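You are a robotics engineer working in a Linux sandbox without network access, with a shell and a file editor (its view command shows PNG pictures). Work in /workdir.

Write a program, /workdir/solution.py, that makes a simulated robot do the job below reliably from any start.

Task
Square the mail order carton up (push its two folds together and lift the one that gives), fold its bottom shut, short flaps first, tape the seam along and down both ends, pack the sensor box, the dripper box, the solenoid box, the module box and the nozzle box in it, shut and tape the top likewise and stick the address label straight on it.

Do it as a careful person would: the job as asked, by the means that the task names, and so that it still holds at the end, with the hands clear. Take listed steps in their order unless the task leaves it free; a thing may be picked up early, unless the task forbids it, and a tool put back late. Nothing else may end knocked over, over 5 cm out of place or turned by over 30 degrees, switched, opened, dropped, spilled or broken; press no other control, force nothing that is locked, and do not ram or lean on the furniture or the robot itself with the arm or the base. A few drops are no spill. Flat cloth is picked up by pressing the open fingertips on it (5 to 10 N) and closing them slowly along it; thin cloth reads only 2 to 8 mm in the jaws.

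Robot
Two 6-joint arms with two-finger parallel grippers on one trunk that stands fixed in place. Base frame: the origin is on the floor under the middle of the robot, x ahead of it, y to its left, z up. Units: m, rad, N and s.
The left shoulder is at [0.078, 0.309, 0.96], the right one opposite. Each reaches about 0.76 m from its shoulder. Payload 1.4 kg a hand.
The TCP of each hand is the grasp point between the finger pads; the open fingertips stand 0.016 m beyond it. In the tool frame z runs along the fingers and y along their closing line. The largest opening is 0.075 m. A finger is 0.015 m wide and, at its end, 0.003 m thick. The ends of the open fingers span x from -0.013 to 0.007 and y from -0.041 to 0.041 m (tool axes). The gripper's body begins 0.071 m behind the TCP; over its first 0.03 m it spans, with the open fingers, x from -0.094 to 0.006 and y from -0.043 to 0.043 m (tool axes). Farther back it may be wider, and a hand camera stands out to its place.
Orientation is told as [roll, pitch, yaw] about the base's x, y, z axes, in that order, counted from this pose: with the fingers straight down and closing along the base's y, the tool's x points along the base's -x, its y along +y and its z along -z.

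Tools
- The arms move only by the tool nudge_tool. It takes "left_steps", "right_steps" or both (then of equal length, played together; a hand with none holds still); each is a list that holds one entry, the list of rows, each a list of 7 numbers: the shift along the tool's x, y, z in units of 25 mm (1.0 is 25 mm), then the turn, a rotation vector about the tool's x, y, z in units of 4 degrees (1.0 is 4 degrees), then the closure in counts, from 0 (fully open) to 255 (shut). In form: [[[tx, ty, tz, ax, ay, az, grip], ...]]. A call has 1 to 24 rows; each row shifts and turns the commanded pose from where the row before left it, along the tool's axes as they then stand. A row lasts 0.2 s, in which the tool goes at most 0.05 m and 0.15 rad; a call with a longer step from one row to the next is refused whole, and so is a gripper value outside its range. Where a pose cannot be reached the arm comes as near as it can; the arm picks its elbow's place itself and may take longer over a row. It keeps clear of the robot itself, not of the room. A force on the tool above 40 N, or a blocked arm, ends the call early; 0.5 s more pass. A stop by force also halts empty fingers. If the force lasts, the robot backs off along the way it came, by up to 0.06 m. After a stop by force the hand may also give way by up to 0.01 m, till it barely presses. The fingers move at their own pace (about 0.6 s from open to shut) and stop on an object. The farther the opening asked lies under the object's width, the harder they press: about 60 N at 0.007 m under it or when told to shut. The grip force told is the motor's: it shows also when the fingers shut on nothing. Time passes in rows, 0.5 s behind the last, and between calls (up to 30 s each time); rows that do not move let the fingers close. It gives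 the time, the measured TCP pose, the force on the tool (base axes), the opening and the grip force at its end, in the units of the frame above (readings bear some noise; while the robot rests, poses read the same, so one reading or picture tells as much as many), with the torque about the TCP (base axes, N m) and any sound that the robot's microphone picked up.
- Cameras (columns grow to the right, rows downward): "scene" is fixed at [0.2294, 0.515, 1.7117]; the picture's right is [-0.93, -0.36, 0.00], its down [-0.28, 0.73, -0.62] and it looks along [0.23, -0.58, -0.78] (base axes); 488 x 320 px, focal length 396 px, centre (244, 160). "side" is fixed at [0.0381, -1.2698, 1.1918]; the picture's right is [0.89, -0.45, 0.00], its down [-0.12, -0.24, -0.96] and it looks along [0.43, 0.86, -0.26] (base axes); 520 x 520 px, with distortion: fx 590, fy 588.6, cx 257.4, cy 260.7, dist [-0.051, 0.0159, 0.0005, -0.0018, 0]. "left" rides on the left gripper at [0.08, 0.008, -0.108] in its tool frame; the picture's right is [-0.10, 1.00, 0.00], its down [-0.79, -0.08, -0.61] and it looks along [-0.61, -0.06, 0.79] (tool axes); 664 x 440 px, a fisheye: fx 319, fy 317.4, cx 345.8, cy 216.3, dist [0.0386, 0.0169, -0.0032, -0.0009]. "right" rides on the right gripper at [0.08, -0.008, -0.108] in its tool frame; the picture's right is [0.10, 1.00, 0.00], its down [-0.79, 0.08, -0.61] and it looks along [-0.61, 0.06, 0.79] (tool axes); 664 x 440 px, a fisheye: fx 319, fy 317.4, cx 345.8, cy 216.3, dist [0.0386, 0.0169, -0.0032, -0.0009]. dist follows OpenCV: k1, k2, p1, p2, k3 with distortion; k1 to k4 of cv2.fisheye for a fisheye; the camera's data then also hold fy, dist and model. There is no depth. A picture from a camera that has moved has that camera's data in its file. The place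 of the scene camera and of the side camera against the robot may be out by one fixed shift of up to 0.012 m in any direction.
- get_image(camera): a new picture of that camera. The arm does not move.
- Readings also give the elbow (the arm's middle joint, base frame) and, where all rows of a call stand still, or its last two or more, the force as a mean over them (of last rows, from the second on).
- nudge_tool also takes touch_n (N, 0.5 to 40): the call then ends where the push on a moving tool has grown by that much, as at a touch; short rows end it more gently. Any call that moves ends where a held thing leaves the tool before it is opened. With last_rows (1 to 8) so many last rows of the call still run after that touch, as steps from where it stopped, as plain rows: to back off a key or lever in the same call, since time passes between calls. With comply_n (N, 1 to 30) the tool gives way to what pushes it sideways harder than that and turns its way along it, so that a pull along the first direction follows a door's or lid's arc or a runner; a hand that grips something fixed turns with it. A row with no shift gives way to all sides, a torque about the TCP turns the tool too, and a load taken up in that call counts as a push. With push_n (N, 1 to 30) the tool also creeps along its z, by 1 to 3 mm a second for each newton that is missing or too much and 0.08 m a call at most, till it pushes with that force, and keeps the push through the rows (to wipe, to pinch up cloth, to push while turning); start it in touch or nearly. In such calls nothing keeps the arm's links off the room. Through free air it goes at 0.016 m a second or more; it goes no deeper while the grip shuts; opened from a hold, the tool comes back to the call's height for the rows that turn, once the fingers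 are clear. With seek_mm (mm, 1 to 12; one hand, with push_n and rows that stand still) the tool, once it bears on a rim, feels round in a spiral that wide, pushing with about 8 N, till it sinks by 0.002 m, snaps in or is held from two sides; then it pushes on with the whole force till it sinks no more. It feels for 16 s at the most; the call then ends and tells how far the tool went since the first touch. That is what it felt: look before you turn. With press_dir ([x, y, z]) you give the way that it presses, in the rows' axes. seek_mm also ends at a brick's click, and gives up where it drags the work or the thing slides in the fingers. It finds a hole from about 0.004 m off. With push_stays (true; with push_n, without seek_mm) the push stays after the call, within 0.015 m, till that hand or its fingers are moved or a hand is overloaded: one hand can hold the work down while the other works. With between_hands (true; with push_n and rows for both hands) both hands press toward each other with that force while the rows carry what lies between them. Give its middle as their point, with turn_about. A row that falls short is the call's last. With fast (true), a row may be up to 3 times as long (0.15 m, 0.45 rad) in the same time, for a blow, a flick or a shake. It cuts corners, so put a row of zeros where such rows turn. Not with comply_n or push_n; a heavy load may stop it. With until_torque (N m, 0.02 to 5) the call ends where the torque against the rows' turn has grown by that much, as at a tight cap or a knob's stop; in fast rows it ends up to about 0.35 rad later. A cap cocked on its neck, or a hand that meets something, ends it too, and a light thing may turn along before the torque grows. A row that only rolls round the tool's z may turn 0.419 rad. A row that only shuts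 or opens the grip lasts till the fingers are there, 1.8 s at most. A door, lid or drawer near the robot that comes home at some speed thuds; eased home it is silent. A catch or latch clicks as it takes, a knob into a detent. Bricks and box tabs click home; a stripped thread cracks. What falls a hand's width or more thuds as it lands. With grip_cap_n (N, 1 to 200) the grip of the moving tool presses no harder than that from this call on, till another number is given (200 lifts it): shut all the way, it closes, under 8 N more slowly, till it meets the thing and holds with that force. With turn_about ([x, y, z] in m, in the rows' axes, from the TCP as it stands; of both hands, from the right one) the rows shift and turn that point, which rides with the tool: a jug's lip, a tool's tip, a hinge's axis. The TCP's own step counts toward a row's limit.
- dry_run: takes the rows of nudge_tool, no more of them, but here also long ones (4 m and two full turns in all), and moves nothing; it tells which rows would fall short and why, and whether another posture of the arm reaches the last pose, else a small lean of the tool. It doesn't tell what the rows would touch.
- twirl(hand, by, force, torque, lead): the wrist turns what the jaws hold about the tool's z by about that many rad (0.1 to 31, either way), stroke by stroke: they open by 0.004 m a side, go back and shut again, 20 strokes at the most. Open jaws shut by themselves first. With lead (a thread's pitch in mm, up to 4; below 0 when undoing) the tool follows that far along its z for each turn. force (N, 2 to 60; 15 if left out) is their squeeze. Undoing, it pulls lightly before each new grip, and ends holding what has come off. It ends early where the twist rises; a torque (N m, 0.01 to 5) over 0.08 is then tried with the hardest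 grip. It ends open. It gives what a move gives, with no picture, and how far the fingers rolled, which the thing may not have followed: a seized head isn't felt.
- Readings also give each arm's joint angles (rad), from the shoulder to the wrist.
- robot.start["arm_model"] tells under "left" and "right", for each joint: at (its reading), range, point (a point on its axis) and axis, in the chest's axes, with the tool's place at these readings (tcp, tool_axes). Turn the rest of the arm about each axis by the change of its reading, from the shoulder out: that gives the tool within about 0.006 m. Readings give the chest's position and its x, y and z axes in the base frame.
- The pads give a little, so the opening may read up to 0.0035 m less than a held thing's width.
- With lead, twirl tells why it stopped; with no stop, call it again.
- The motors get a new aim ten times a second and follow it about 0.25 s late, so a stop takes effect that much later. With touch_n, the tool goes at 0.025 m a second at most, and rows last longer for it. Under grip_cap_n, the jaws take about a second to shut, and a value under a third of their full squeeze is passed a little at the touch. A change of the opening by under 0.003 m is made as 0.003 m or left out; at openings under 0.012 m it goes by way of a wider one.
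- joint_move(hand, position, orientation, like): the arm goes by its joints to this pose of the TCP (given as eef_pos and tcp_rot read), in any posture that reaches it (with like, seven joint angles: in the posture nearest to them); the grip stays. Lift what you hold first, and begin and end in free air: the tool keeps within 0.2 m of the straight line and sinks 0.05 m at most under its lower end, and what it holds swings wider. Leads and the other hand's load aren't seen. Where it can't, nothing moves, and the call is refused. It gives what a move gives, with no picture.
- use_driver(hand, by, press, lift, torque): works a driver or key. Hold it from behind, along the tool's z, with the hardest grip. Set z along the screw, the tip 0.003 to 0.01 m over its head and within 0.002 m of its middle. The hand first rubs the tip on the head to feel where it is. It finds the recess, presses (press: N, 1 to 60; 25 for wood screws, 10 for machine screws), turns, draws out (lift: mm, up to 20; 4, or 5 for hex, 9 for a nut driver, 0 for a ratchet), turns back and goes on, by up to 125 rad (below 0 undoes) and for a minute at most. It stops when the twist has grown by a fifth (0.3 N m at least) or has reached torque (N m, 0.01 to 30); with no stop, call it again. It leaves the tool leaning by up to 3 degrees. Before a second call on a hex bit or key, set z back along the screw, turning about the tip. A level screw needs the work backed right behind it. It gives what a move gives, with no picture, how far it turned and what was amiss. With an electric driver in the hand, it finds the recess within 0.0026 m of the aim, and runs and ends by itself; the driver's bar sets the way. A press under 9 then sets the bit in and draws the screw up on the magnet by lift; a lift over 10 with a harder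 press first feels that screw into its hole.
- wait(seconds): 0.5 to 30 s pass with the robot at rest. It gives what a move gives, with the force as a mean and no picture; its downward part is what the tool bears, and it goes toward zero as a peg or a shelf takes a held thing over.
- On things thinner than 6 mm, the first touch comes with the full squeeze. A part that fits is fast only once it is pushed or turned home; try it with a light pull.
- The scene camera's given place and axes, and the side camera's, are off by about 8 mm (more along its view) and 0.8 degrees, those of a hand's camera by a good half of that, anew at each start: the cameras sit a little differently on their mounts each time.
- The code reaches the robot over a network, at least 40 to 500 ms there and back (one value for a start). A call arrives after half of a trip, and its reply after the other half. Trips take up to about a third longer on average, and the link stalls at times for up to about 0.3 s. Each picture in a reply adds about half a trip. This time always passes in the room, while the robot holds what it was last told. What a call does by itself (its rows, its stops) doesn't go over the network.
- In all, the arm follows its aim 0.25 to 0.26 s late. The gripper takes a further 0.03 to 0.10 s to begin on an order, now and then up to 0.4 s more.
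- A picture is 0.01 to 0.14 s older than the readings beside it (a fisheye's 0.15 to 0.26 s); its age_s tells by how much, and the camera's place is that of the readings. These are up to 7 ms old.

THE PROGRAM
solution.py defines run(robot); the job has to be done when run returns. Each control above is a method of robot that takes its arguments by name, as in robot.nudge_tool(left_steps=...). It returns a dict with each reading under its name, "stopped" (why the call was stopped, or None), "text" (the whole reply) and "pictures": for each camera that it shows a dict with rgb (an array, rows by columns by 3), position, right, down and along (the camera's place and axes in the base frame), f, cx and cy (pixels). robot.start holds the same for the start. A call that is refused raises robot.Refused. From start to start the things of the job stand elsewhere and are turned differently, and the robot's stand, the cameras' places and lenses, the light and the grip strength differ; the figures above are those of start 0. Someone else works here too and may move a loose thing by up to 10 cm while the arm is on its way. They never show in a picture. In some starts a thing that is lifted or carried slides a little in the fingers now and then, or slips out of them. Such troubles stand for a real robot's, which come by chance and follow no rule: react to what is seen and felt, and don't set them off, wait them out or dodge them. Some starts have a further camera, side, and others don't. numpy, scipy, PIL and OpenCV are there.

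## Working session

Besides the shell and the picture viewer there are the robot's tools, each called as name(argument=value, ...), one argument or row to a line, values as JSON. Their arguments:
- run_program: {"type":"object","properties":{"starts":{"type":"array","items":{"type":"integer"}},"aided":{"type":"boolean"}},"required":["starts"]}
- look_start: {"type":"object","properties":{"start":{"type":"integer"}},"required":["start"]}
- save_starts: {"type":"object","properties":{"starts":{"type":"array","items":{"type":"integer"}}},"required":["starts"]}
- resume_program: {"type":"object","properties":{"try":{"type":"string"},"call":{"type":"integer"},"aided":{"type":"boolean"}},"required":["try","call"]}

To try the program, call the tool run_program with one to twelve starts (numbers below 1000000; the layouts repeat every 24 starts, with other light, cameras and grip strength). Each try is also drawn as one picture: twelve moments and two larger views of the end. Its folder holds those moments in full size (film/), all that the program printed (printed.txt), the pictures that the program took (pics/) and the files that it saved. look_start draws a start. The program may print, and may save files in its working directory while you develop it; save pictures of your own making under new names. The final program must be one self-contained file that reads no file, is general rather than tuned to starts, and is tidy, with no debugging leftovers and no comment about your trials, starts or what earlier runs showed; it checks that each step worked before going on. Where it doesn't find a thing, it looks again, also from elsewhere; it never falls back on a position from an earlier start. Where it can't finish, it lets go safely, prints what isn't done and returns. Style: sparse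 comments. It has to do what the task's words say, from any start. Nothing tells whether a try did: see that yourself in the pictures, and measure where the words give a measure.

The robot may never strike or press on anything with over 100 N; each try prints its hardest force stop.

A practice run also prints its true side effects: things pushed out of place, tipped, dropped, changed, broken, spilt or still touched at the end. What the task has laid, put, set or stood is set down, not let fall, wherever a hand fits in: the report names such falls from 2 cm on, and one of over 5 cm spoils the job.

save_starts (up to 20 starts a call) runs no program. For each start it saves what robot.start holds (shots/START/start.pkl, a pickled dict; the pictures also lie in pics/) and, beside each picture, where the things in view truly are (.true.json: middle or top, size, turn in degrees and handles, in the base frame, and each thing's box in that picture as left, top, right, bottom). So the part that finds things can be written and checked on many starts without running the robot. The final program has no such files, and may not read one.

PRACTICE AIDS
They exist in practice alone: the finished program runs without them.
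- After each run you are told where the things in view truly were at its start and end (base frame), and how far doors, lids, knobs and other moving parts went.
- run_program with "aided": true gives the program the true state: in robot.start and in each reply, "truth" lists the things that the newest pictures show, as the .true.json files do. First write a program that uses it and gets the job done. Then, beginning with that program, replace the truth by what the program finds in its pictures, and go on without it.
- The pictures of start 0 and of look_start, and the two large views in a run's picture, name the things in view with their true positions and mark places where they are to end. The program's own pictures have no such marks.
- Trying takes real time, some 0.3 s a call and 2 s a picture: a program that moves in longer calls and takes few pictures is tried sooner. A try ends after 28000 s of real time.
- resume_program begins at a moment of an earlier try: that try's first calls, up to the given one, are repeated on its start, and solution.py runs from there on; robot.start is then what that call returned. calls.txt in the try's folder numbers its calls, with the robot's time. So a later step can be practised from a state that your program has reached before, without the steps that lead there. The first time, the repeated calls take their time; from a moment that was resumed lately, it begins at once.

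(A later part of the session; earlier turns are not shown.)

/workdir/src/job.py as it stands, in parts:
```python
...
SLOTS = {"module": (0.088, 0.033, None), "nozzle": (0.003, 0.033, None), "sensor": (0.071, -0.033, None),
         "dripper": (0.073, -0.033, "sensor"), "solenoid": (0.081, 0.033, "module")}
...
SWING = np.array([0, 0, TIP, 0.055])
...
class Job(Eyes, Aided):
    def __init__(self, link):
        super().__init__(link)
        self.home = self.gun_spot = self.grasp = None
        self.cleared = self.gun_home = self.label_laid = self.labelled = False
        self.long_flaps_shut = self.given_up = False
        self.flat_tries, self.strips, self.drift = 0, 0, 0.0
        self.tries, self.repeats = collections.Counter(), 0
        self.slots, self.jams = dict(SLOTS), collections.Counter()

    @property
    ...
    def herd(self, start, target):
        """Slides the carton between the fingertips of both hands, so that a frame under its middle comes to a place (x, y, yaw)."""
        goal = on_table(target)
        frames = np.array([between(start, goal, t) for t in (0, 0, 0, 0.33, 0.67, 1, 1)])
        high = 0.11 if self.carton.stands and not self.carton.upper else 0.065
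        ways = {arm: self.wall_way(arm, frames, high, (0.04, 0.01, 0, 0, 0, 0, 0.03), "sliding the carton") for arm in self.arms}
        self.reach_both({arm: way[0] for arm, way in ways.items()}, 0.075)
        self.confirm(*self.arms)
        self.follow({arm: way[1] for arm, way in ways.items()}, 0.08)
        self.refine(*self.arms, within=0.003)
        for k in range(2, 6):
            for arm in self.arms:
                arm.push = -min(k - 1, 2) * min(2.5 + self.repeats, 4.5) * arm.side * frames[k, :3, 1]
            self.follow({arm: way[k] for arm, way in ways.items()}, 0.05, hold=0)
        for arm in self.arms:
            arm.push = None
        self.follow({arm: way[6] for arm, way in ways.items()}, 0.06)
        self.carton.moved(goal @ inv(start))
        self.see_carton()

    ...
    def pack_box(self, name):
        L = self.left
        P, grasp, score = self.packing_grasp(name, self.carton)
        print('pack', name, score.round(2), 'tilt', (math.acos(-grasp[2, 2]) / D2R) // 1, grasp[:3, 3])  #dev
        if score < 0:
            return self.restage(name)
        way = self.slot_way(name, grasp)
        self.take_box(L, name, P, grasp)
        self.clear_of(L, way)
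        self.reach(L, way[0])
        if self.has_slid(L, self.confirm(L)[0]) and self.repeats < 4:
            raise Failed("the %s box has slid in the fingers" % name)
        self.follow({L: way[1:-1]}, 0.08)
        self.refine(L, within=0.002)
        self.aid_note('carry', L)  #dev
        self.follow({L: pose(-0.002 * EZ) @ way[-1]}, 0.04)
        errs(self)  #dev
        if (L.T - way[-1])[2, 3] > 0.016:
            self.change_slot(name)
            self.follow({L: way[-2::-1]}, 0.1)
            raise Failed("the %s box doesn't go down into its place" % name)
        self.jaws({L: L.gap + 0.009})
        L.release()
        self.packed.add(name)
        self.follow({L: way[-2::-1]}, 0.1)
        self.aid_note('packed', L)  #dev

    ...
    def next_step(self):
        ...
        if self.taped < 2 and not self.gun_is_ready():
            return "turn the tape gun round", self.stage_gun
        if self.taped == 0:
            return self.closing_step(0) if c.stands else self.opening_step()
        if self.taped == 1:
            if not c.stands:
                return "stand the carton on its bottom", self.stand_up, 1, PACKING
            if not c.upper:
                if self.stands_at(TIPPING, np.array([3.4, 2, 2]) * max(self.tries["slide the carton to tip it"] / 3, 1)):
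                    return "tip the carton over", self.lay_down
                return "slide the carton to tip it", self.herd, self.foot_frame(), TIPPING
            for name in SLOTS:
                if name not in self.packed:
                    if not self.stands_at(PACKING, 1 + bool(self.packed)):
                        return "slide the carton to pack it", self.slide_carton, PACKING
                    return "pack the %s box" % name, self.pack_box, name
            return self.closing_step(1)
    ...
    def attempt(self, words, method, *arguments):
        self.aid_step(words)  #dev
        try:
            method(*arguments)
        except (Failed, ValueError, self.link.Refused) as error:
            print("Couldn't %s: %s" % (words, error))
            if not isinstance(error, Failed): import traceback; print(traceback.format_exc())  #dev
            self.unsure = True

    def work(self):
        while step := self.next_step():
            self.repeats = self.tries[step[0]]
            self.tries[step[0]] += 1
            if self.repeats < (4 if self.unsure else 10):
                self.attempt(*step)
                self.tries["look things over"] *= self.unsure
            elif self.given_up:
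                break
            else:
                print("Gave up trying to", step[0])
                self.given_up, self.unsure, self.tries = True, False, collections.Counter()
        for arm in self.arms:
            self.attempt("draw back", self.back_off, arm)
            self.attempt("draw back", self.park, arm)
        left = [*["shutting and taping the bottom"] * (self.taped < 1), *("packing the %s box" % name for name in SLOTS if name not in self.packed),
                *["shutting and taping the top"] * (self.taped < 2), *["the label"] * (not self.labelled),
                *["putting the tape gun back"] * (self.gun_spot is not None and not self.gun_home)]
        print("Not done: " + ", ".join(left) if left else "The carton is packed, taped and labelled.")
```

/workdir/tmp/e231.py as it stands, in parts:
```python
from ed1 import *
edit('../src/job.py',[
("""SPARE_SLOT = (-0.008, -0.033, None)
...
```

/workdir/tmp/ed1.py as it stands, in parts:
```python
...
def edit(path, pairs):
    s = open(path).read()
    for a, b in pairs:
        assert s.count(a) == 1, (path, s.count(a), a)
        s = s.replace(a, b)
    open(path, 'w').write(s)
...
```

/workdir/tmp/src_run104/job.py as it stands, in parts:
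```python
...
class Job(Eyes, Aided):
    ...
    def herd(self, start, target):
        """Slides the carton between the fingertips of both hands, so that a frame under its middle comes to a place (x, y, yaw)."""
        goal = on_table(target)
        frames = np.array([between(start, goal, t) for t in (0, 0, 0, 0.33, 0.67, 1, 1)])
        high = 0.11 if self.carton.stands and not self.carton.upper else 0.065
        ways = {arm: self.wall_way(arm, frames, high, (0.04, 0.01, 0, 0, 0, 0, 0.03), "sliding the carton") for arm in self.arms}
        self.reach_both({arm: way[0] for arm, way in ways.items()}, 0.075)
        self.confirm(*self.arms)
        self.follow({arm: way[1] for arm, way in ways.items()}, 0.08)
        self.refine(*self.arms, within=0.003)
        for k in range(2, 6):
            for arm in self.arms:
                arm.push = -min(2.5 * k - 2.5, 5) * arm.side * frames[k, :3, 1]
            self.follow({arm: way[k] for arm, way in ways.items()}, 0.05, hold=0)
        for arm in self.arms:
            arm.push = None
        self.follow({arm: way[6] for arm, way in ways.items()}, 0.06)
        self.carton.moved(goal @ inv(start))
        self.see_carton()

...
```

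resume_program(
  try="107_start141",
  call=663,
)

```text
start 141: the program ran to its end; ended at 2149 s after 314 calls; force stops 0; side effects: none; picture: runs/109_start141/film.png
truly, at the start (base frame, m): mail order carton middle [0.505, -0.225, 0.742], turned -82.0 degrees; sensor box middle [0.581, -0.017, 0.76], turned 136.0 degrees; mail order carton inside top [0.461, -0.231, 0.828], turned -82.0 degrees; dripper box middle [0.478, 0.028, 0.757], turned -122.0 degrees; solenoid box middle [0.408, 0.195, 0.76], turned 45.0 degrees; module box middle [0.386, -0.059, 0.756], turned 149.0 degrees; nozzle box middle [0.574, 0.182, 0.755], turned 130.0 degrees; address label middle [0.698, 0.026, 0.815], turned -89.0 degrees; mail order carton left bottom flap middle [0.411, -0.203, 0.749], turned to 0.0 degrees (shut 90.0, open 0.0); mail order carton front bottom flap middle [0.412, -0.238, 0.742], turned to 0.0 degrees (shut 90.0, open 0.0); mail order carton left wall middle [0.5, -0.19, 0.749], turned to 2.0 degrees (shut 90.0, open 0.0); mail order carton back bottom flap middle [0.436, -0.407, 0.752], turned to 0.0 degrees (shut 90.0, open 0.0); mail order carton left top flap middle [0.589, -0.177, 0.749], turned to 0.0 degrees (shut 90.0, open 0.0); mail order carton right bottom flap middle [0.445, -0.441, 0.745], turned to -0.0 degrees (shut 90.0, open 0.0); mail order carton front top flap middle [0.598, -0.212, 0.742], turned to 0.0 degrees (shut 90.0, open 0.0); mail order carton back wall middle [0.529, -0.393, 0.752], turned to 178.0 degrees (shut 90.0, open 0.0)
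truly, at the end (base frame, m): mail order carton middle [0.519, -0.066, 0.792], turned -28.0 degrees; mail order carton inside top [0.479, -0.143, 0.748], turned -28.0 degrees; solenoid box middle [0.567, -0.148, 0.799], turned -31.0 degrees; address label middle [0.469, -0.18, 0.845], turned -118.0 degrees
truly, parts that move: mail order carton left bottom flap turns from 90 (shut) to 0 (open) degrees: 0 at the start, 0 to 89.9 on the way, 89.7 at the end; mail order carton front bottom flap turns from 90 (shut) to 0 (open) degrees: 0 at the start, 0 to 90.1 on the way, 90 at the end; mail order carton left wall turns from 90 (shut) to 0 (open) degrees: 2 at the start, 2 to 91.4 on the way, 91.2 at the end; mail order carton back bottom flap turns from 90 (shut) to 0 (open) degrees: 0 at the start, 0 to 90.2 on the way, 90 at the end; mail order carton left top flap turns from 90 (shut) to 0 (open) degrees: 0 at the start, -1.2 to 155.1 on the way, 93.1 at the end; mail order carton right bottom flap turns from 90 (shut) to 0 (open) degrees: -0 at the start, -0 to 89.9 on the way, 89.7 at the end; mail order carton front top flap turns from 90 (shut) to 0 (open) degrees: 0 at the start, -1.7 to 90.3 on the way, 90.2 at the end; mail order carton back wall turns from 90 (shut) to 0 (open) degrees: 178 at the start, 88.6 to 178 on the way, 88.8 at the end
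```

```bash
cd /workdir && grep "==\|Couldn\|END\|carton is" runs/109_start141/log.txt | cut -c1-120 | head -12; tail -2 runs/109_start141/log.txt
```

```text
[663 0s] == pack the solenoid box
[680 1472s] == slide the carton to close the top
[695 1500s] == bend a short top flap
[714 1545s] == bend a short top flap
[733 1591s] == fold the short top flaps
[766 1670s] == bend a long top flap
[784 1722s] == fold the long top flaps
[802 1757s] == tape the top
[895 1967s] == put the tape gun back
[915 2006s] == take the label
[939 2058s] == stick the label on
[975 2138s] == draw back
The carton is packed, taped and labelled.
END t 2149 cpu 18 taped 2 packed 5 gun 1 label 1
```

resume_program(
  try="107_start140",
  call=507,
)

```text
start 140: the program ran to its end; ended at 1996 s after 531 calls; force stops 1, the hardest at 40 N; side effects: none; picture: runs/110_start140/film.png
truly, at the start (base frame, m): mail order carton middle [0.485, -0.218, 0.742], turned -89.0 degrees; sensor box middle [0.668, 0.179, 0.76], turned -156.0 degrees; mail order carton inside top [0.441, -0.219, 0.828], turned -89.0 degrees; dripper box middle [0.503, -0.02, 0.757], turned -173.0 degrees; solenoid box middle [0.513, 0.19, 0.76], turned 114.0 degrees; module box middle [0.615, 0.036, 0.756], turned -59.0 degrees; nozzle box middle [0.468, 0.082, 0.755], turned -12.0 degrees; address label middle [0.737, 0.06, 0.815], turned -94.0 degrees; mail order carton left bottom flap middle [0.394, -0.185, 0.749], turned to 0.0 degrees (shut 90.0, open 0.0); mail order carton front bottom flap middle [0.391, -0.22, 0.742], turned to 0.0 degrees (shut 90.0, open 0.0); mail order carton left wall middle [0.484, -0.182, 0.749], turned to 2.0 degrees (shut 90.0, open 0.0); mail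 order carton back bottom flap middle [0.396, -0.39, 0.752], turned to 0.0 degrees (shut 90.0, open 0.0); mail order carton right bottom flap middle [0.4, -0.425, 0.745], turned to -0.0 degrees (shut 90.0, open 0.0); mail order carton left top flap middle [0.574, -0.18, 0.749], turned to 0.0 degrees (shut 90.0, open 0.0); mail order carton back wall middle [0.489, -0.387, 0.752], turned to 178.0 degrees (shut 90.0, open 0.0); mail order carton front top flap middle [0.579, -0.215, 0.742], turned to 0.0 degrees (shut 90.0, open 0.0)
truly, at the end (base frame, m): mail order carton middle [0.51, -0.069, 0.792], turned -29.0 degrees; sensor box middle [0.512, -0.208, 0.767], turned 151.0 degrees; mail order carton inside top [0.469, -0.145, 0.748], turned -29.0 degrees; dripper box middle [0.514, -0.207, 0.805], turned 153.0 degrees; solenoid box middle [0.553, -0.15, 0.799], turned 151.0 degrees; module box middle [0.559, -0.154, 0.763], turned -29.0 degrees; nozzle box middle [0.487, -0.117, 0.758], turned -30.0 degrees; address label middle [0.461, -0.174, 0.845], turned -118.0 degrees
truly, parts that move: mail order carton left bottom flap turns from 90 (shut) to 0 (open) degrees: 0 at the start, -1.3 to 150.6 on the way, 89.7 at the end; mail order carton front bottom flap turns from 90 (shut) to 0 (open) degrees: 0 at the start, -1.2 to 90.3 on the way, 90 at the end; mail order carton left wall turns from 90 (shut) to 0 (open) degrees: 2 at the start, 2 to 92.7 on the way, 90 at the end; mail order carton back bottom flap turns from 90 (shut) to 0 (open) degrees: 0 at the start, -2.6 to 90.3 on the way, 90 at the end; mail order carton right bottom flap turns from 90 (shut) to 0 (open) degrees: -0 at the start, -0 to 135.1 on the way, 89.7 at the end; mail order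 carton left top flap turns from 90 (shut) to 0 (open) degrees: 0 at the start, 0 to 158.9 on the way, 94.5 at the end; mail order carton back wall turns from 90 (shut) to 0 (open) degrees: 178 at the start, 45 to 178 on the way, 90 at the end; mail order carton front top flap turns from 90 (shut) to 0 (open) degrees: 0 at the start, -0.5 to 90.3 on the way, 90.2 at the end
```

```bash
cd /workdir && grep "==\|Couldn\|END\|carton is\| see " runs/110_start140/log.txt | cut -c1-120 | head -14; grep -n -i -B4 -A3 "stopped\|Couldn" runs/110_start140/log.txt | cut -c1-200 | head -30; tail -2 runs/110_start140/log.txt
```

```text
[507 0s] == slide the carton to tip it
  [527] see 0.89 up0 0.539 -0.099 yaw 1 sh 89 fl [90 90 90 90] [0 0 0 0]
[527 1021s] == slide the carton to tip it
  [544] see 0.90 up0 0.539 -0.095 yaw 1 sh 90 fl [90 90 90 90] [0 0 0 0]
[544 1045s] == slide the carton to tip it
  [562] see 0.87 up0 0.540 -0.097 yaw 0 sh 89 fl [90 90 90 90] [0 0 0 0]
[562 1071s] == slide the carton to tip it
  [579] see 0.91 up0 0.539 -0.098 yaw 0 sh 90 fl [90 90 90 90] [0 0 0 0]
[579 1096s] == slide the carton to tip it
  [597] see 0.90 up0 0.538 -0.095 yaw 0 sh 90 fl [90 90 90 90] [0 0 0 0]
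[597 1121s] == tip the carton over
  [616] see 0.85 lies 0.532 -0.308 yaw 85 sh 90 fl [90 90 90 90] [0 0 0 0]
[616 1161s] == stand the carton on its bottom
  [635] see 0.91 up1 0.421 -0.027 yaw -42 sh 90 fl [90 90 90 90] [1 0 0 1]
162-label left on feeder [np.float64(0.11)]
163-[976 1872s] == stick the label on
164-  [980] confirm 0.93 up1 0.466 -0.131 yaw -32 sh 90 fl [90 90 90 90] [90 90 90 90]
165-      [990] TEXT stops so far: 1, the hardest at 40 N
166:      [990] TEXT stopped in row 4 (right hand): the force on the tool passed its limit at 40 N (the readings are from after the stop); the commanded pose is now the measured one
167:stopped: stopped in row 4 (right hand): the force on the tool passed its limit at 40 N (the readings are from after the stop); the commanded pose is now the measured one [] [('right', array([ 0.26
168:Couldn't stick the label on: a move was stopped
169-[992 1900s] == look things over
170-  [1000] see 0.94 up1 0.464 -0.133 yaw -31 sh 90 fl [90 90 90 90] [90 90 90 90]
171-[1001 1914s] == stick the label on
The carton is packed, taped and labelled.
END t 1996 cpu 32 taped 2 packed 5 gun 1 label 1
```

```bash
cd /workdir && for f in runs/10[0-9]_*/log.txt runs/110*/log.txt; do awk -v f=$f '/==/{s=$0} /^stopped:/{print f, s, substr($0,1,100)}' $f; done | cut -c1-190; sed -n '/def press_top/,/def roller/p' src/job.py; sed -n '/def stick_label/,/def clear_of/p' src/job.py
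```

```text
runs/101_start76/log.txt [650 1384s] == pack the solenoid box stopped: stopped in row 5 (left hand): the held thing left the tool; the commanded pose is now the m
runs/101_start81/log.txt [95 157s] == make room stopped: stopped in row 1 (left hand): the held thing left the tool; the commanded pose is now the m
runs/101_start89/log.txt [161 251s] == slide the flat carton into reach stopped: stopped in row 6 (left hand): the force on the tool passed its limit at 40 N (the readings 
runs/103_start90/log.txt [398 690s] == tape the bottom stopped: stopped in row 5 (right hand): the held thing left the tool; the commanded pose is now the 
runs/103_start92/log.txt [648 1134s] == pack the solenoid box stopped: stopped in row 5 (left hand): the held thing left the tool; the commanded pose is now the m
runs/104_start132/log.txt [577 1059s] == pack the dripper box stopped: stopped in row 8 (left hand): the held thing left the tool; the commanded pose is now the m
runs/104_start134/log.txt [762 1388s] == tape the top stopped: stopped in row 5 (left hand): the force on the tool passed its limit at 51 N (the readings 
runs/104_start136/log.txt [153 311s] == slide the flat carton into reach stopped: stopped in row 5 (left hand): the force on the tool passed its limit at 40 N (the readings 
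runs/107_start139/log.txt [845 1529s] == tape the top stopped: stopped in row 4 (right hand): the held thing left the tool; the commanded pose is now the 
runs/107_start141/log.txt [427 903s] == tape the bottom stopped: stopped in row 6 (right hand): the held thing left the tool; the commanded pose is now the 
runs/107_start141/log.txt [728 1563s] == set the solenoid box down stopped: stopped in row 14 (left hand): the force on the tool passed its limit at 49 N (the readings
runs/107_start142/log.txt [388 667s] == tape the bottom stopped: stopped in row 5 (right hand): the held thing left the tool; the commanded pose is now the 
runs/107_start150/log.txt [77 149s] == turn the tape gun round stopped: stopped in row 7 (right hand): the held thing left the tool; the commanded pose is now the 
runs/110_start140/log.txt [976 1872s] == stick the label on stopped: stopped in row 4 (right hand): the force on the tool passed its limit at 40 N (the readings
    def press_top(self, options, gap, partner, cost, force=20, check=False):
        """Sets the left hand down on the shut flaps, at the best of these poses that leaves the right arm room."""
        L, c = self.left, self.carton
        ways = pose(np.outer([0.075, 0.03, 0], EZ)) @ options[:, None]
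        shut = c.folded(c.upper, (0, 2), math.pi / 2)
        score = self.rate(L, ways, self.fixed(), shut.boxes(), gap, False, cost=cost)
        best = np.argsort(cost - score)[:300]
        q = L.solve(options[best])[0]
        room = np.min([self.clearance(L, q, (), (), gap, p) for p in partner], 0)
        k = np.argmax(np.minimum(score[best], room / 0.025) - cost[best])
        print('hold', score[best[k]].round(2), room[k].round(3), q[k])  #dev
        if min(score[best[k]], room[k] / 0.015) < -0.2:
            raise Failed("the left hand can't hold the flaps")
        way = ways[best[k]]
        self.reach(L, way[0], gap)
        self.refine(L, within=0.003)
        if check:
            self.confirm(L)
        L.push = -8 * EZ
        self.follow({L: way[1]}, 0.06, hold=0)
        L.push = -force * EZ
        self.follow({L: way[2]}, 0.04, hold=2)
        self.carton = shut

    def brace(self, partner, force=20):
        """Holds the shut carton down by the left half of its top, clear of these postures of the right arm."""
        S = self.seam_frame()
        heading, lean, spin, along, side = grid(np.arange(-75, 31, 15) * D2R, np.arange(25, 71, 15) * D2R, np.arange(-90, 91, 45) * D2R,
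                                                (-0.06, -0.03, 0, 0.03, 0.06), (-0.05, -0.042))
        options = tip_pose(apply(S, np.c_[along, side, 0 * side]), aimed(self.left.heading(S[:3, 3]) + heading, lean, spin))
        self.press_top(options, 0, partner, 0.3 * lean + 5 * np.abs(along + 0.02), force)

    def lift_off(self, arm, height=0.06):
        arm.push = None
        self.follow({arm: pose(height * EZ) @ arm.goal}, 0.08)

    def roller(self, S):
    def stick_label(self):
        """Lays the label on the top, if it doesn't lie there yet, and rubs it down."""
        L, R, spot = self.left, self.right, self.label_spot()
        way = self.label_way(spot, self.grasp)
        press = [(0.03, 0, 0.07), (0.03, 0, 0.015), (0.03, 0, 0), (0, 0, 0)]
        rub = [(x, y, 0) for y, s in ((0, 1), (0.028, -1), (-0.028, 1)) for x in (-0.058 * s, 0, 0.058 * s)]
        braced = tip_pose(apply(spot, [0, 0.09, 0]), aimed(L.heading(spot[:3, 3]) - 0.45, 0.9))
        apart_from = [L.solve(way[5])[0]] * len(press) + [L.solve(braced)[0]] * len(rub)
        tips = apply(spot, press + rub)
        self.approach(L, way)
        self.confirm(L)
        self.follow({L: way[1]}, 0.06)
        self.refine(L)
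        L.held = None
        poses = self.tip_way(R, tips, np.tile(-EZ, (len(tips), 1)), [self.carton] * len(tips), range(12), apart_from, "pressing the label")
        self.label_laid = True
        self.follow({L: way[2:6]}, 0.03)
        self.reach(R, poses[0], 0)
        self.follow({R: poses[1]}, 0.06)
        self.refine(R, within=0.003)
        R.push = -5 * EZ
        self.follow({R: poses[2:4]}, 0.04)
        self.follow({L: way[6]}, 0.04, grips={L: 0.014})
        L.release()
        self.follow({L: way[7:]}, 0.04)
        self.brace(R.solve(poses[3:])[0], 12)
        self.follow({R: poses[4:]}, 0.05)
        self.lift_off(R)
        self.lift_off(L)
        self.see_carton()
        spot = self.label_spot()
        shares = [label_share(shot, spot) for shot in self.look(spot[:3, 3], 0.36)]
        print('label on carton', np.round(shares, 2))  #dev
        self.label_laid = self.labelled = max(shares) > 0.3
        if not self.labelled:
            raise Failed("the label doesn't show on the carton")

    def clear_of(self, arm, way):
```

```bash
cd /workdir && sed -n 163,180p runs/110_start140/log.txt | cut -c1-420; sed -n '/^ *98[4-9]\b/p;/^ *99[0-1]\b/p' runs/110_start140/calls.txt | cut -c1-200; grep -A8 "== stick" runs/10[347]*/log.txt | grep hold | awk '{print $3}' | sort -n | tr '\n' ' '
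```

```text
[976 1872s] == stick the label on
  [980] confirm 0.93 up1 0.466 -0.131 yaw -32 sh 90 fl [90 90 90 90] [90 90 90 90]
      [990] TEXT stops so far: 1, the hardest at 40 N
      [990] TEXT stopped in row 4 (right hand): the force on the tool passed its limit at 40 N (the readings are from after the stop); the commanded pose is now the measured one
stopped: stopped in row 4 (right hand): the force on the tool passed its limit at 40 N (the readings are from after the stop); the commanded pose is now the measured one [] [('right', array([ 0.26,  0.66, -0.17, -0.52,  0.17,  1.25]), array([ 0.3, -1.4,  0.5]))]
Couldn't stick the label on: a move was stopped
[992 1900s] == look things over
  [1000] see 0.94 up1 0.464 -0.133 yaw -31 sh 90 fl [90 90 90 90] [90 90 90 90]
[1001 1914s] == stick the label on
  [1005] confirm 0.93 up1 0.462 -0.132 yaw -32 sh 90 fl [90 90 90 90] [90 90 90 90]
hold 1.0 0.036 [-0.571  0.883 -0.208 -1.543  0.431 -0.522]
  [1031] see 0.78 up1 0.473 -0.142 yaw -29 sh 90 fl [90 90 90 90] [90 90 90 90]
label on carton [0.88 0.89 0.89]
[1036 1987s] == draw back
[1036 1987s] == draw back
[1037 1993s] == draw back
[1037 1993s] == draw back
The carton is packed, taped and labelled.
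984 1882.4 s nudge_tool
985 1887.0 s nudge_tool
986 1892.3 s nudge_tool
987 1894.2 s nudge_tool
988 1895.3 s nudge_tool
989 1896.3 s nudge_tool
990 1897.8 s nudge_tool
991 1898.7 s joint_move
-0.0 0.001 0.001 0.006 0.007 0.007 0.011 0.012 0.013 0.014 0.025 0.026 0.026 0.026 0.028 0.028 0.028 0.029 0.029 0.03 0.031 0.032 0.033 0.04 0.041 0.042 0.044 0.045 0.045 0.045 0.045 0.05 
```

```bash
cd /workdir && sed -n '/def flat_plan/,/def pin_way/p' src/job.py; sed -n '/def gun_ways/,/def seam_frame/p' src/job.py; sed -n '/def can_tape/,/def box_grasps/p' src/job.py
```

```text
    def flat_plan(self):
        """Where the flat carton has to go so that both hands can work on it, or None if it lies well."""
        c, base = self.carton, self.left.base
        x, far, yaw = grid(np.arange(0.49, 0.6, 0.01), (0.712, 0.722), np.arange(-24, -8, 3) * D2R)
        now = *c.T[:2, 3], math.atan2(c.T[1, 0], c.T[0, 0])
        x, y, yaw = np.c_[now, [x, base[1] - np.sqrt(far ** 2 - (x - base[0]) ** 2), yaw]]
        far, places = np.hypot(x - base[0], y - base[1]), pose(np.c_[x, y, 0 * x + c.T[2, 3]], rz(yaw))
        rim = grid(np.array([-1, 0, 1]) * (HIGH_LONG + FLAP), np.linspace(-LONG / 2 - WIDE, LONG / 2, 7), (0.02,)).T
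        leaning = [[along, LONG / 2 + z, z] for along in (0, 0.07, HIGH_LONG + FLAP) for z in (0.04, 0.08)]
        rim = np.vstack([rim, leaning, [[-0.03, -0.355, 0.03], [-0.03, -0.385, 0.05], [-0.07, -0.395, 0.05]]])
        room = box_distance(rim @ np.swapaxes(places[:, :3, :3], 1, 2) + places[:, None, :3, 3], self.fixed(("table", *SLOTS))).min(-1)
        off = np.abs(np.c_[x, far, yaw] - [0.555, 0.712, -15 * D2R])
        cost = off @ [0.6, 2, 0.2] + np.maximum(off - [0.07, 0.017, 0.17], 0) @ [20, 20, 3] + 10 * np.maximum(0.035 - room, 0)
        cost += 10 * np.maximum(self.edge + 0.16 - x, 0)
        cost[0] -= 0.13 if c.shear == FLAT else 0.3
        k = cost.argmin()
        print('   plan', np.round(now, 3), far[0].round(3), room[0].round(3), '->', x[k].round(3), y[k].round(3), (yaw[k] / D2R).round(), 'room', room[k].round(3))  #dev
        return places[k] if k else None

    def place_flat(self, place):
        """Slides the flat carton to a place, between fingertips at its two folds."""
        c = self.carton
        distance, turn = apart(c.T, place)
        count = 2 + int((distance + 0.2 * turn) / 0.04)
        states = [c.but(T=between(c.T, place, t)) for t in np.r_[[0] * 4, np.linspace(0, 1, count), 1]]
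        frames = np.array([s.T for s in states])
        back, up = np.r_[0.035, 0.028, 0.016, 0.005, [0] * count, 0.02], np.r_[0.04, 0.008, [0.0035] * (count + 2), 0.03]
        folds = {self.left: (LONG / 2, 0), self.right: (-LONG / 2 - WIDE * math.cos(c.shear), max(WIDE * math.sin(c.shear) - 0.01, 0))}
        beside = lambda x: apply(c.T, [[x, y + 0.04 * arm.side, 0.02] for arm, (y, _) in folds.items()])
        along = max((0, -0.04, 0.04, -0.08, -0.11), key=lambda x: min(box_distance(beside(x), self.fixed(("table",))).min(), 0.05))
        ways, pushes, partner = {}, {}, None
        for arm, (y, z) in folds.items():
            tips = [apply(F, [along, y + arm.side * (CARD / 2 + b), z + u - CARD / 2]) for F, b, u in zip(frames, back, up)]
            inward = -arm.side * frames[:, :3, 1]
            ways[arm] = self.tip_way(arm, tips, unit(-0.2 * inward - EZ), states, range(12), partner, "sliding the flat carton", 0.5 * inward)
            print('      tool', arm.hand, (inward[[3, -2], None] @ ways[arm][[3, -2], :3, :3]).round(2).ravel(), ways[arm][3, 2, :3].round(2))  #dev
            pushes[arm], partner = np.r_[0, 0, 1.5, [3] * (count - 1)][:, None] * inward[2:-1], arm.solve(ways[arm])[0]
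        self.reach_both({arm: way[0] for arm, way in ways.items()}, 0)
        self.confirm(*ways)
        self.follow({arm: way[1] for arm, way in ways.items()}, 0.06)
        self.refine(*ways, within=0.003)
        self.creep({arm: way[2:-1] for arm, way in ways.items()}, 0.05, pushes)
        self.carton, self.left.push, self.right.push = states[-1], None, None
        self.follow({arm: way[-1] for arm, way in ways.items()}, 0.06)
        self.see_carton()

    def pin_way(self, c):
    def gun_ways(self, gun, grasp):
        T = gun @ grasp
        return np.stack([pose(0.02 * EZ) @ T @ pose([0, 0, -0.05]), T, pose(0.04 * EZ) @ T], -3)

    def rate_gun(self, guns, cost):
        """For each of the grasps, the best of these poses of the gun to take it at or leave it at, and its worth."""
        ways = self.gun_ways(guns[:, None], GUN_GRASPS).reshape(-1, 3, 4, 4)
        table, *rest = self.fixed(("gun",))
        score = self.rate(self.right, ways, rest + self.carton.boxes(), [table], 0.07, False, 3000).reshape(len(guns), -1)
        worth = 2 * score - cost[:, None] - 10 * (score < 0)
        return guns[worth.argmax(0)], worth.max(0)

    def gun_picks(self):
        """Where the hand can't stand square to the gun, it takes it askew."""
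        twist, side = grid(np.arange(-24, 25, 8) * D2R, np.arange(-14, 15, 7) * D2R)
        turned = pose(GUN_GRIP + np.outer(0.04 * np.abs(side), EZ), rz(twist) @ rx(side)) @ pose(-GUN_GRIP)
        return self.rate_gun(self.things["gun"][0] @ turned, 2.5 * np.abs(twist) + 5 * np.abs(side))

    def take_gun(self, gun, grasp):
        R = self.right
        self.approach(R, self.gun_ways(gun, grasp), 0.07)
        way = self.glance(R, "gun") @ self.gun_ways(gun, grasp)
        self.follow({R: way[:2]}, 0.06)
        self.refine(R, within=0.003)
        self.jaws({R: 0}, grip_cap_n=200)
        print('gun gap', R.gap)  #dev
        if R.gap < 0.01:
            self.doubtful.add("gun")
            raise Failed("the fingers have missed the tape gun")
        self.hold_gun(grasp)
        self.follow({R: way[2]}, 0.06)

    def hold_gun(self, grasp):
        R = self.right
        self.grasp, R.holds = grasp, "gun"
        R.load = (0.45, apply(inv(grasp), [0, 0.01, 0.01]))
        R.held = np.c_[apply(inv(grasp), GUN_BALLS[:, :3]), GUN_BALLS[:, 3]]

    def check_gun(self):
        """Sees from the left hand how the gun hangs in the right one, as it may have turned in the fingers."""
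        L, R = self.arms
        gun = R.T @ inv(self.grasp)
        self.view_along(L, apply(gun, HANDLE[0][:3, 3]), gun[:3, :3] @ [0, 0.92, 0.4], (0.2, 0.25, 0.3), (0, 15, 30), "looking at the tape gun")
        R.held = None
        self.tag = 'gun check'  #dev
        x, _, share = fit(self.shoot(L), lambda x: R.T @ pose(x[:3], ry(x[3])) @ inv(self.grasp) @ HANDLE[0][None], HANDLE[1][None],
                          (0.006, 0.002, 0.006, 0.15), among("red"), (0.016, 0.008, 0.005, 0.003), step=0.003)
        self.aid_gun(x, share)  #dev
        self.hold_gun(self.grasp @ inv(pose(x[:3], ry(x[3]))) if share > 0.5 else self.grasp)

    def put_gun(self, gun):
        R = self.right
        way = self.gun_ways(gun, self.grasp)
        self.approach(R, way[::-1])
        self.follow({R: way[1]}, 0.04)
        R.release()
        self.things["gun"] = gun, self.things["gun"][1]
        self.settle(R)
        self.jaws({R: 0.07})
        self.follow({R: way[0]}, 0.08)
        self.seek("gun", self.shoot(R, "scene"))

    def move_gun(self, spots, cost):
        """Takes the gun to the best of these places."""
        picks, picked = self.gun_picks()
        puts, put = self.rate_gun(spots, cost)
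        k = np.argmax(picked + put - 0.3 * np.abs(GUN_TILTS - 0.6))
        print('move gun', puts[k][:2, 3], logr(puts[k][:3, :3])[2] / D2R, 'tilt', GUN_TILTS[k] / D2R, 'askew', logr((inv(self.things['gun'][0]) @ picks[k])[:3, :3]) / D2R, picked[k], put[k])  #dev
        if min(picked[k], put[k]) < -8:
            raise Failed("the right arm has no posture for moving the tape gun")
        self.take_gun(picks[k], GUN_GRASPS[k])
        self.gun_spot = puts[k]
        self.put_gun(self.gun_spot)

    def gun_is_ready(self):
        ways = self.gun_ways(self.things["gun"][0], TAPING_GRASP)
        return self.gun_spot is not None and self.right.solve(ways)[1].min() > 0.03

    def stage_gun(self):
        """Lays the gun where the right hand can take it the way round that taping needs."""
        if self.gun_spot is None:
            self.home = self.things["gun"][0]
        x, y, yaw = grid(np.arange(0.34, 0.6, 0.02), np.arange(-0.8, -0.56, 0.02), np.arange(0, 101, 10) * D2R)
        spots = pose(np.c_[x, y, 0 * x + GUN_HIGH], rz(yaw))
        balls = GUN_BALLS[:, :3] @ np.swapaxes(spots[:, :3, :3], 1, 2) + spots[:, None, :3, 3]
        room = (box_distance(balls, self.everything(("gun", "table"))) - GUN_BALLS[:, 3]).min(-1)
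        keep = (room > 0.04) & np.all(balls[:, :9, :2].min(1) > [self.edge + 0.09, self.rims[0] + 0.04], 1)
        score = self.rate(self.right, self.gun_ways(spots, TAPING_GRASP), self.everything(("gun", "table")), (), 0.07, False)
        cost = 2 * (1 - np.maximum(score, -1)) + 3 * (score < 0.4) + 10 * np.maximum(0.08 - room, 0)
        cost += 8 * np.maximum(balls[..., 1].max(1) + 0.65, 0) + 8 * np.maximum(self.edge + 0.01 - balls[..., 0].min(1), 0)
        if not keep.any():
            raise Failed("there is no free spot for the tape gun")
        self.move_gun(spots[keep], cost[keep])

    def return_gun(self):
        x, y, twist = grid(np.arange(-2, 3) * 0.012, np.arange(-2, 3) * 0.012, np.arange(-18, 19, 6) * D2R)
        self.move_gun(self.home @ planar(np.c_[x, y, twist]), 30 * np.hypot(x, y) + 2 * np.abs(twist))
        self.gun_home = bool(np.all(np.array(apart(self.things["gun"][0], self.home)) < [0.04, 24 * D2R]))
        self.park(self.right)

    def seam_frame(self):
    def can_tape(self):
        r, end = ROLLER_R, LONG / 2 + CARD
        steps = (-end - r - 0.03, -0.05, -10), (-end, 0.03, -10), (0.08, r, -48), (end + r, -0.05, -48), (end + r, -0.045, -15)
        return self.stands_at(TAPING, 3) and self.right.solve(np.array([self.rolling(self.seam_frame(), *step) for step in steps]))[1].min() > 0.05

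    def tape_shows(self):
        """Looks at both ends of the shut carton; tells whether tape shows on both and all along the seam."""
        S, end = self.seam_frame(), LONG / 2 + CARD
        shots = self.look(S[:3, 3], 0.32)
        self.tag = 'tape ends'  #dev
        for arm in self.arms:
            target = apply(S, [arm.side * end, 0, -0.02])
            self.view_along(arm, target, -arm.side * S[:3, 0], (0.18, 0.24, 0.3), (20, 30, 40, 50, 60), "looking at the tape")
        shots += self.shoot(*self.arms, "scene")
        patches = [((side * end,), -down - np.arange(3) * 0.003, side * EX) for side in (-1, 1) for down in (0.009, 0.018, 0.027)]
        patches += [(around(along, 0.006, 0.003), (0,), EZ) for along in np.linspace(-0.108, 0.108, 10)]
        contrasts = [max(tape_contrast(shot, S, *patch) for shot in shots) for patch in patches]
        print('tape contrasts', np.round(contrasts, 2))  #dev
        return min(contrasts[:6]) > 0.055 and min(contrasts[6:]) > 0.15

    def tape(self):
        self.park(self.left)
        self.take_gun(self.things["gun"][0], TAPING_GRASP)
        self.see_carton()
        S = self.seam_frame()
        self.start_tape(S)
        self.aid_note('mid tape')  #dev
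        whole = self.end_tape(S)
        self.strips += 1
        self.park(self.left)
        self.put_gun(self.gun_spot)
        self.carton = self.carton.but(taped=self.taped + 1)
        try:
            self.see_carton()
            self.tag = 'tape top'  #dev
            if not (self.tape_shows() and whole) and self.strips < 3:
                raise Failed("the tape doesn't show all along the seam and down both ends")
        except Failed:
            self.carton = self.carton.but(taped=self.taped - 1)
            raise
        self.strips, self.long_flaps_shut = 0, False

    def box_grasps(self, name):
```

```bash
cd /workdir/tmp && cat > e232.py <<'EOF'
from ed1 import *
edit('../src/job.py',[
("""arm.push = -min(k - 1, 2) * min(2.5 + self.repeats, 4.5) * arm.side""","""arm.push = -min(2.5 * k - 2.5, 5) * arm.side"""),
("""self.tries["slide the carton to tip it"] / 3, 1""","""self.tries["slide the carton to tip it"] / 2, 1"""),
("except (Failed, ValueError, self.link.Refused)","except (Failed, ValueError, IndexError, self.link.Refused)"),
("""        self.tries, self.repeats = collections.Counter(), 0
        self.slots, self.jams = dict(SLOTS), collections.Counter()
""","""        self.slots, self.jams, self.tries = dict(SLOTS), collections.Counter(), collections.Counter()
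"""),
("and self.repeats < 4:","""and self.tries["pack the %s box" % name] < 5:"""),
("""            self.repeats = self.tries[step[0]]
            self.tries[step[0]] += 1
            if self.repeats < (4""","""            self.tries[step[0]] += 1
            if self.tries[step[0]] <= (4"""),
])
EOF
python3 e232.py && cd .. && ./mk.sh exp24.py && python3 tmp/fake.py 3
```

```text
3
   END t 1352 cpu 28 taped 2 packed 5 gun 1 label 1
```

run_program(
  starts=[160,161,162,163,164,165,166,167,168,169,170,171],
)

```text
start 160: the program ran to its end; ended at 1754 s after 942 calls; force stops 0; side effects: none; picture: runs/111_start160/film.png
truly, at the start (base frame, m): mail order carton middle [0.48, -0.045, 0.742], turned -90.0 degrees; sensor box middle [0.536, 0.272, 0.76], turned -73.0 degrees; mail order carton inside top [0.435, -0.045, 0.828], turned -90.0 degrees; dripper box middle [0.669, 0.073, 0.757], turned -47.0 degrees; solenoid box middle [0.408, 0.206, 0.76], turned -150.0 degrees; module box middle [0.475, 0.117, 0.756], turned 7.0 degrees; nozzle box middle [0.451, 0.353, 0.755], turned 1.0 degrees; address label middle [0.655, 0.195, 0.815], turned -90.0 degrees; mail order carton front bottom flap middle [0.386, -0.045, 0.742], turned to 0.0 degrees (shut 90.0, open 0.0); mail order carton left bottom flap middle [0.39, -0.01, 0.749], turned to 0.0 degrees (shut 90.0, open 0.0); mail order carton back bottom flap middle [0.386, -0.215, 0.752], turned to 0.0 degrees (shut 90.0, open 0.0); mail order carton left wall middle [0.48, -0.01, 0.749], turned to 2.0 degrees (shut 90.0, open 0.0); mail order carton right bottom flap middle [0.39, -0.25, 0.745], turned to -0.0 degrees (shut 90.0, open 0.0); mail order carton back wall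 middle [0.48, -0.215, 0.752], turned to 178.0 degrees (shut 90.0, open 0.0); mail order carton right wall middle [0.48, -0.25, 0.745], turned to 2.0 degrees (shut 90.0, open 0.0); mail order carton left top flap middle [0.57, -0.01, 0.749], turned to 0.0 degrees (shut 90.0, open 0.0)
truly, at the end (base frame, m): mail order carton middle [0.508, -0.056, 0.792], turned -27.0 degrees; sensor box middle [0.516, -0.191, 0.767], turned -28.0 degrees; mail order carton inside top [0.467, -0.133, 0.748], turned -27.0 degrees; dripper box middle [0.515, -0.193, 0.805], turned -29.0 degrees; solenoid box middle [0.554, -0.138, 0.799], turned 150.0 degrees; module box middle [0.562, -0.144, 0.763], turned 151.0 degrees; nozzle box middle [0.479, -0.104, 0.758], turned -26.0 degrees; address label middle [0.454, -0.165, 0.845], turned -118.0 degrees; red tape gun middle [0.507, -0.467, 0.769], turned 11.0 degrees; mail order carton back wall middle [0.426, -0.21, 0.792], turned to 89.8 degrees (shut 90.0, open 0.0); mail order carton back top flap middle [0.446, -0.171, 0.843], turned to 90.2 degrees (shut 90.0, open 0.0)
truly, parts that move: mail order carton front bottom flap turns from 90 (shut) to 0 (open) degrees: 0 at the start, -2.3 to 90.3 on the way, 90 at the end; mail order carton left bottom flap turns from 90 (shut) to 0 (open) degrees: 0 at the start, -1.3 to 151.2 on the way, 89.7 at the end; mail order carton back bottom flap turns from 90 (shut) to 0 (open) degrees: 0 at the start, -2.5 to 90.3 on the way, 90 at the end; mail order carton left wall turns from 90 (shut) to 0 (open) degrees: 2 at the start, 2 to 94.9 on the way, 90.2 at the end; mail order carton right bottom flap turns from 90 (shut) to 0 (open) degrees: -0 at the start, -0 to 144.4 on the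 way, 89.7 at the end; mail order carton back wall turns from 90 (shut) to 0 (open) degrees: 178 at the start, 45 to 178 on the way, 89.8 at the end; mail order carton right wall turns from 90 (shut) to 0 (open) degrees: 2 at the start, 2 to 135 on the way, 90.2 at the end; mail order carton left top flap turns from 90 (shut) to 0 (open) degrees: 0 at the start, 0 to 158.5 on the way, 94.9 at the end

start 161: the program ran to its end; ended at 1740 s after 923 calls; force stops 0; side effects: none; picture: runs/111_start161/film.png
truly, at the start (base frame, m): mail order carton middle [0.48, -0.195, 0.742], turned -90.0 degrees; sensor box middle [0.565, 0.118, 0.76], turned -178.0 degrees; mail order carton inside top [0.435, -0.195, 0.828], turned -90.0 degrees; dripper box middle [0.408, 0.2, 0.757], turned -5.0 degrees; solenoid box middle [0.455, 0.027, 0.76], turned 90.0 degrees; module box middle [0.361, 0.03, 0.756], turned -30.0 degrees; nozzle box middle [0.344, 0.11, 0.755], turned 38.0 degrees; address label middle [0.655, 0.045, 0.815], turned -90.0 degrees; mail order carton left bottom flap middle [0.39, -0.16, 0.749], turned to 0.0 degrees (shut 90.0, open 0.0); mail order carton front bottom flap middle [0.386, -0.195, 0.742], turned to 0.0 degrees (shut 90.0, open 0.0); mail order carton left wall middle [0.48, -0.16, 0.749], turned to 2.0 degrees (shut 90.0, open 0.0); mail order carton back bottom flap middle [0.386, -0.365, 0.752], turned to 0.0 degrees (shut 90.0, open 0.0); mail order carton left top flap middle [0.57, -0.16, 0.749], turned to 0.0 degrees (shut 90.0, open 0.0); mail order carton right bottom flap middle [0.39, -0.4, 0.745], turned to -0.0 degrees (shut 90.0, open 0.0); mail order carton back wall middle [0.48, -0.365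, 0.752], turned to 178.0 degrees (shut 90.0, open 0.0); mail order carton front top flap middle [0.574, -0.195, 0.742], turned to 0.0 degrees (shut 90.0, open 0.0)
truly, at the end (base frame, m): mail order carton middle [0.509, -0.067, 0.792], turned -28.0 degrees; sensor box middle [0.516, -0.205, 0.767], turned 152.0 degrees; mail order carton inside top [0.468, -0.144, 0.748], turned -28.0 degrees; dripper box middle [0.514, -0.202, 0.805], turned -27.0 degrees; solenoid box middle [0.558, -0.152, 0.799], turned 152.0 degrees; module box middle [0.563, -0.153, 0.763], turned -28.0 degrees; nozzle box middle [0.486, -0.114, 0.758], turned -29.0 degrees; address label middle [0.463, -0.175, 0.846], turned -117.0 degrees; red tape gun middle [0.507, -0.612, 0.769], turned 10.0 degrees; mail order carton back wall middle [0.428, -0.221, 0.792], turned to 90.1 degrees (shut 90.0, open 0.0)
truly, parts that move: mail order carton left bottom flap turns from 90 (shut) to 0 (open) degrees: 0 at the start, 0 to 152.7 on the way, 89.7 at the end; mail order carton front bottom flap turns from 90 (shut) to 0 (open) degrees: 0 at the start, -1.1 to 90.5 on the way, 90 at the end; mail order carton left wall turns from 90 (shut) to 0 (open) degrees: 2 at the start, 2 to 135 on the way, 89.9 at the end; mail order carton back bottom flap turns from 90 (shut) to 0 (open) degrees: 0 at the start, -2.5 to 90.5 on the way, 90 at the end; mail order carton left top flap turns from 90 (shut) to 0 (open) degrees: 0 at the start, -0.1 to 157.6 on the way, 94.4 at the end; mail order carton right bottom flap turns from 90 (shut) to 0 (open) degrees: -0 at the start, -0 to 142.2 on the way, 89.7 at the end; mail order carton back wall turns from 90 (shut) to 0 (open) degrees: 178 at the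 start, 45 to 178 on the way, 90.1 at the end; mail order carton front top flap turns from 90 (shut) to 0 (open) degrees: 0 at the start, -0.3 to 90.3 on the way, 90.2 at the end

start 162: the program ran to its end; ended at 1828 s after 965 calls; force stops 0; side effects: none; picture: runs/111_start162/film.png
truly, at the start (base frame, m): mail order carton middle [0.47, -0.139, 0.742], turned -77.0 degrees; sensor box middle [0.545, 0.096, 0.76], turned 113.0 degrees; mail order carton inside top [0.427, -0.15, 0.828], turned -77.0 degrees; dripper box middle [0.435, 0.074, 0.757], turned -86.0 degrees; solenoid box middle [0.42, 0.277, 0.76], turned -65.0 degrees; module box middle [0.389, 0.173, 0.756], turned -164.0 degrees; nozzle box middle [0.558, 0.22, 0.755], turned 19.0 degrees; address label middle [0.684, 0.197, 0.815], turned -114.0 degrees; mail order carton left bottom flap middle [0.375, -0.126, 0.749], turned to 0.0 degrees (shut 90.0, open 0.0); mail order carton front bottom flap middle [0.379, -0.161, 0.742], turned to 0.0 degrees (shut 90.0, open 0.0); mail order carton left wall middle [0.462, -0.105, 0.749], turned to 2.0 degrees (shut 90.0, open 0.0); mail order carton back bottom flap middle [0.418, -0.326, 0.752], turned to 0.0 degrees (shut 90.0, open 0.0); mail order carton left top flap middle [0.55, -0.085, 0.749], turned to 0.0 degrees (shut 90.0, open 0.0); mail order carton front top flap middle [0.562, -0.118, 0.742], turned to 0.0 degrees (shut 90.0, open 0.0); mail order carton back wall middle [0.509, -0.305, 0.752], turned to 178.0 degrees (shut 90.0, open 0.0); mail order carton right bottom flap middle [0.429, -0.36, 0.745], turned to -0.0 degrees (shut 90.0, open 0.0)
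truly, at the end (base frame, m): mail order carton middle [0.518, -0.069, 0.792], turned -30.0 degrees; sensor box middle [0.517, -0.205, 0.767], turned 147.0 degrees; mail order carton inside top [0.474, -0.144, 0.748], turned -30.0 degrees; dripper box middle [0.52, -0.207, 0.805], turned -30.0 degrees; solenoid box middle [0.563, -0.154, 0.799], turned -33.0 degrees; module box middle [0.567, -0.159, 0.763], turned 145.0 degrees; nozzle box middle [0.496, -0.115, 0.758], turned -31.0 degrees; address label middle [0.463, -0.18, 0.845], turned -121.0 degrees; mail order carton back wall middle [0.429, -0.219, 0.792], turned to 89.5 degrees (shut 90.0, open 0.0); mail order carton back top flap middle [0.451, -0.181, 0.843], turned to 90.2 degrees (shut 90.0, open 0.0); red tape gun middle [0.594, -0.49, 0.769], turned 27.0 degrees; mail order carton back bottom flap middle [0.451, -0.181, 0.742], turned to 90.0 degrees (shut 90.0, open 0.0); mail order carton left top flap middle [0.405, -0.105, 0.835], turned to 95.3 degrees (shut 90.0, open 0.0); mail order carton right top flap middle [0.542, -0.183, 0.839], turned to 90.0 degrees (shut 90.0, open 0.0)
truly, parts that move: mail order carton left bottom flap turns from 90 (shut) to 0 (open) degrees: 0 at the start, 0 to 146.5 on the way, 89.7 at the end; mail order carton front bottom flap turns from 90 (shut) to 0 (open) degrees: 0 at the start, -1.9 to 90.3 on the way, 90 at the end; mail order carton left wall turns from 90 (shut) to 0 (open) degrees: 2 at the start, 2 to 109.7 on the way, 90.5 at the end; mail order carton back bottom flap turns from 90 (shut) to 0 (open) degrees: 0 at the start, -2.5 to 90.3 on the way, 90 at the end; mail order carton left top flap turns from 90 (shut) to 0 (open) degrees: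 0 at the start, 0 to 158.8 on the way, 95.3 at the end; mail order carton front top flap turns from 90 (shut) to 0 (open) degrees: 0 at the start, -0.9 to 90.3 on the way, 90.2 at the end; mail order carton back wall turns from 90 (shut) to 0 (open) degrees: 178 at the start, 45 to 178 on the way, 89.5 at the end; mail order carton right bottom flap turns from 90 (shut) to 0 (open) degrees: -0 at the start, -0.1 to 149 on the way, 89.7 at the end

start 163: the program ran to its end; ended at 1937 s after 1016 calls; force stops 0; side effects: none; picture: runs/111_start163/film.png
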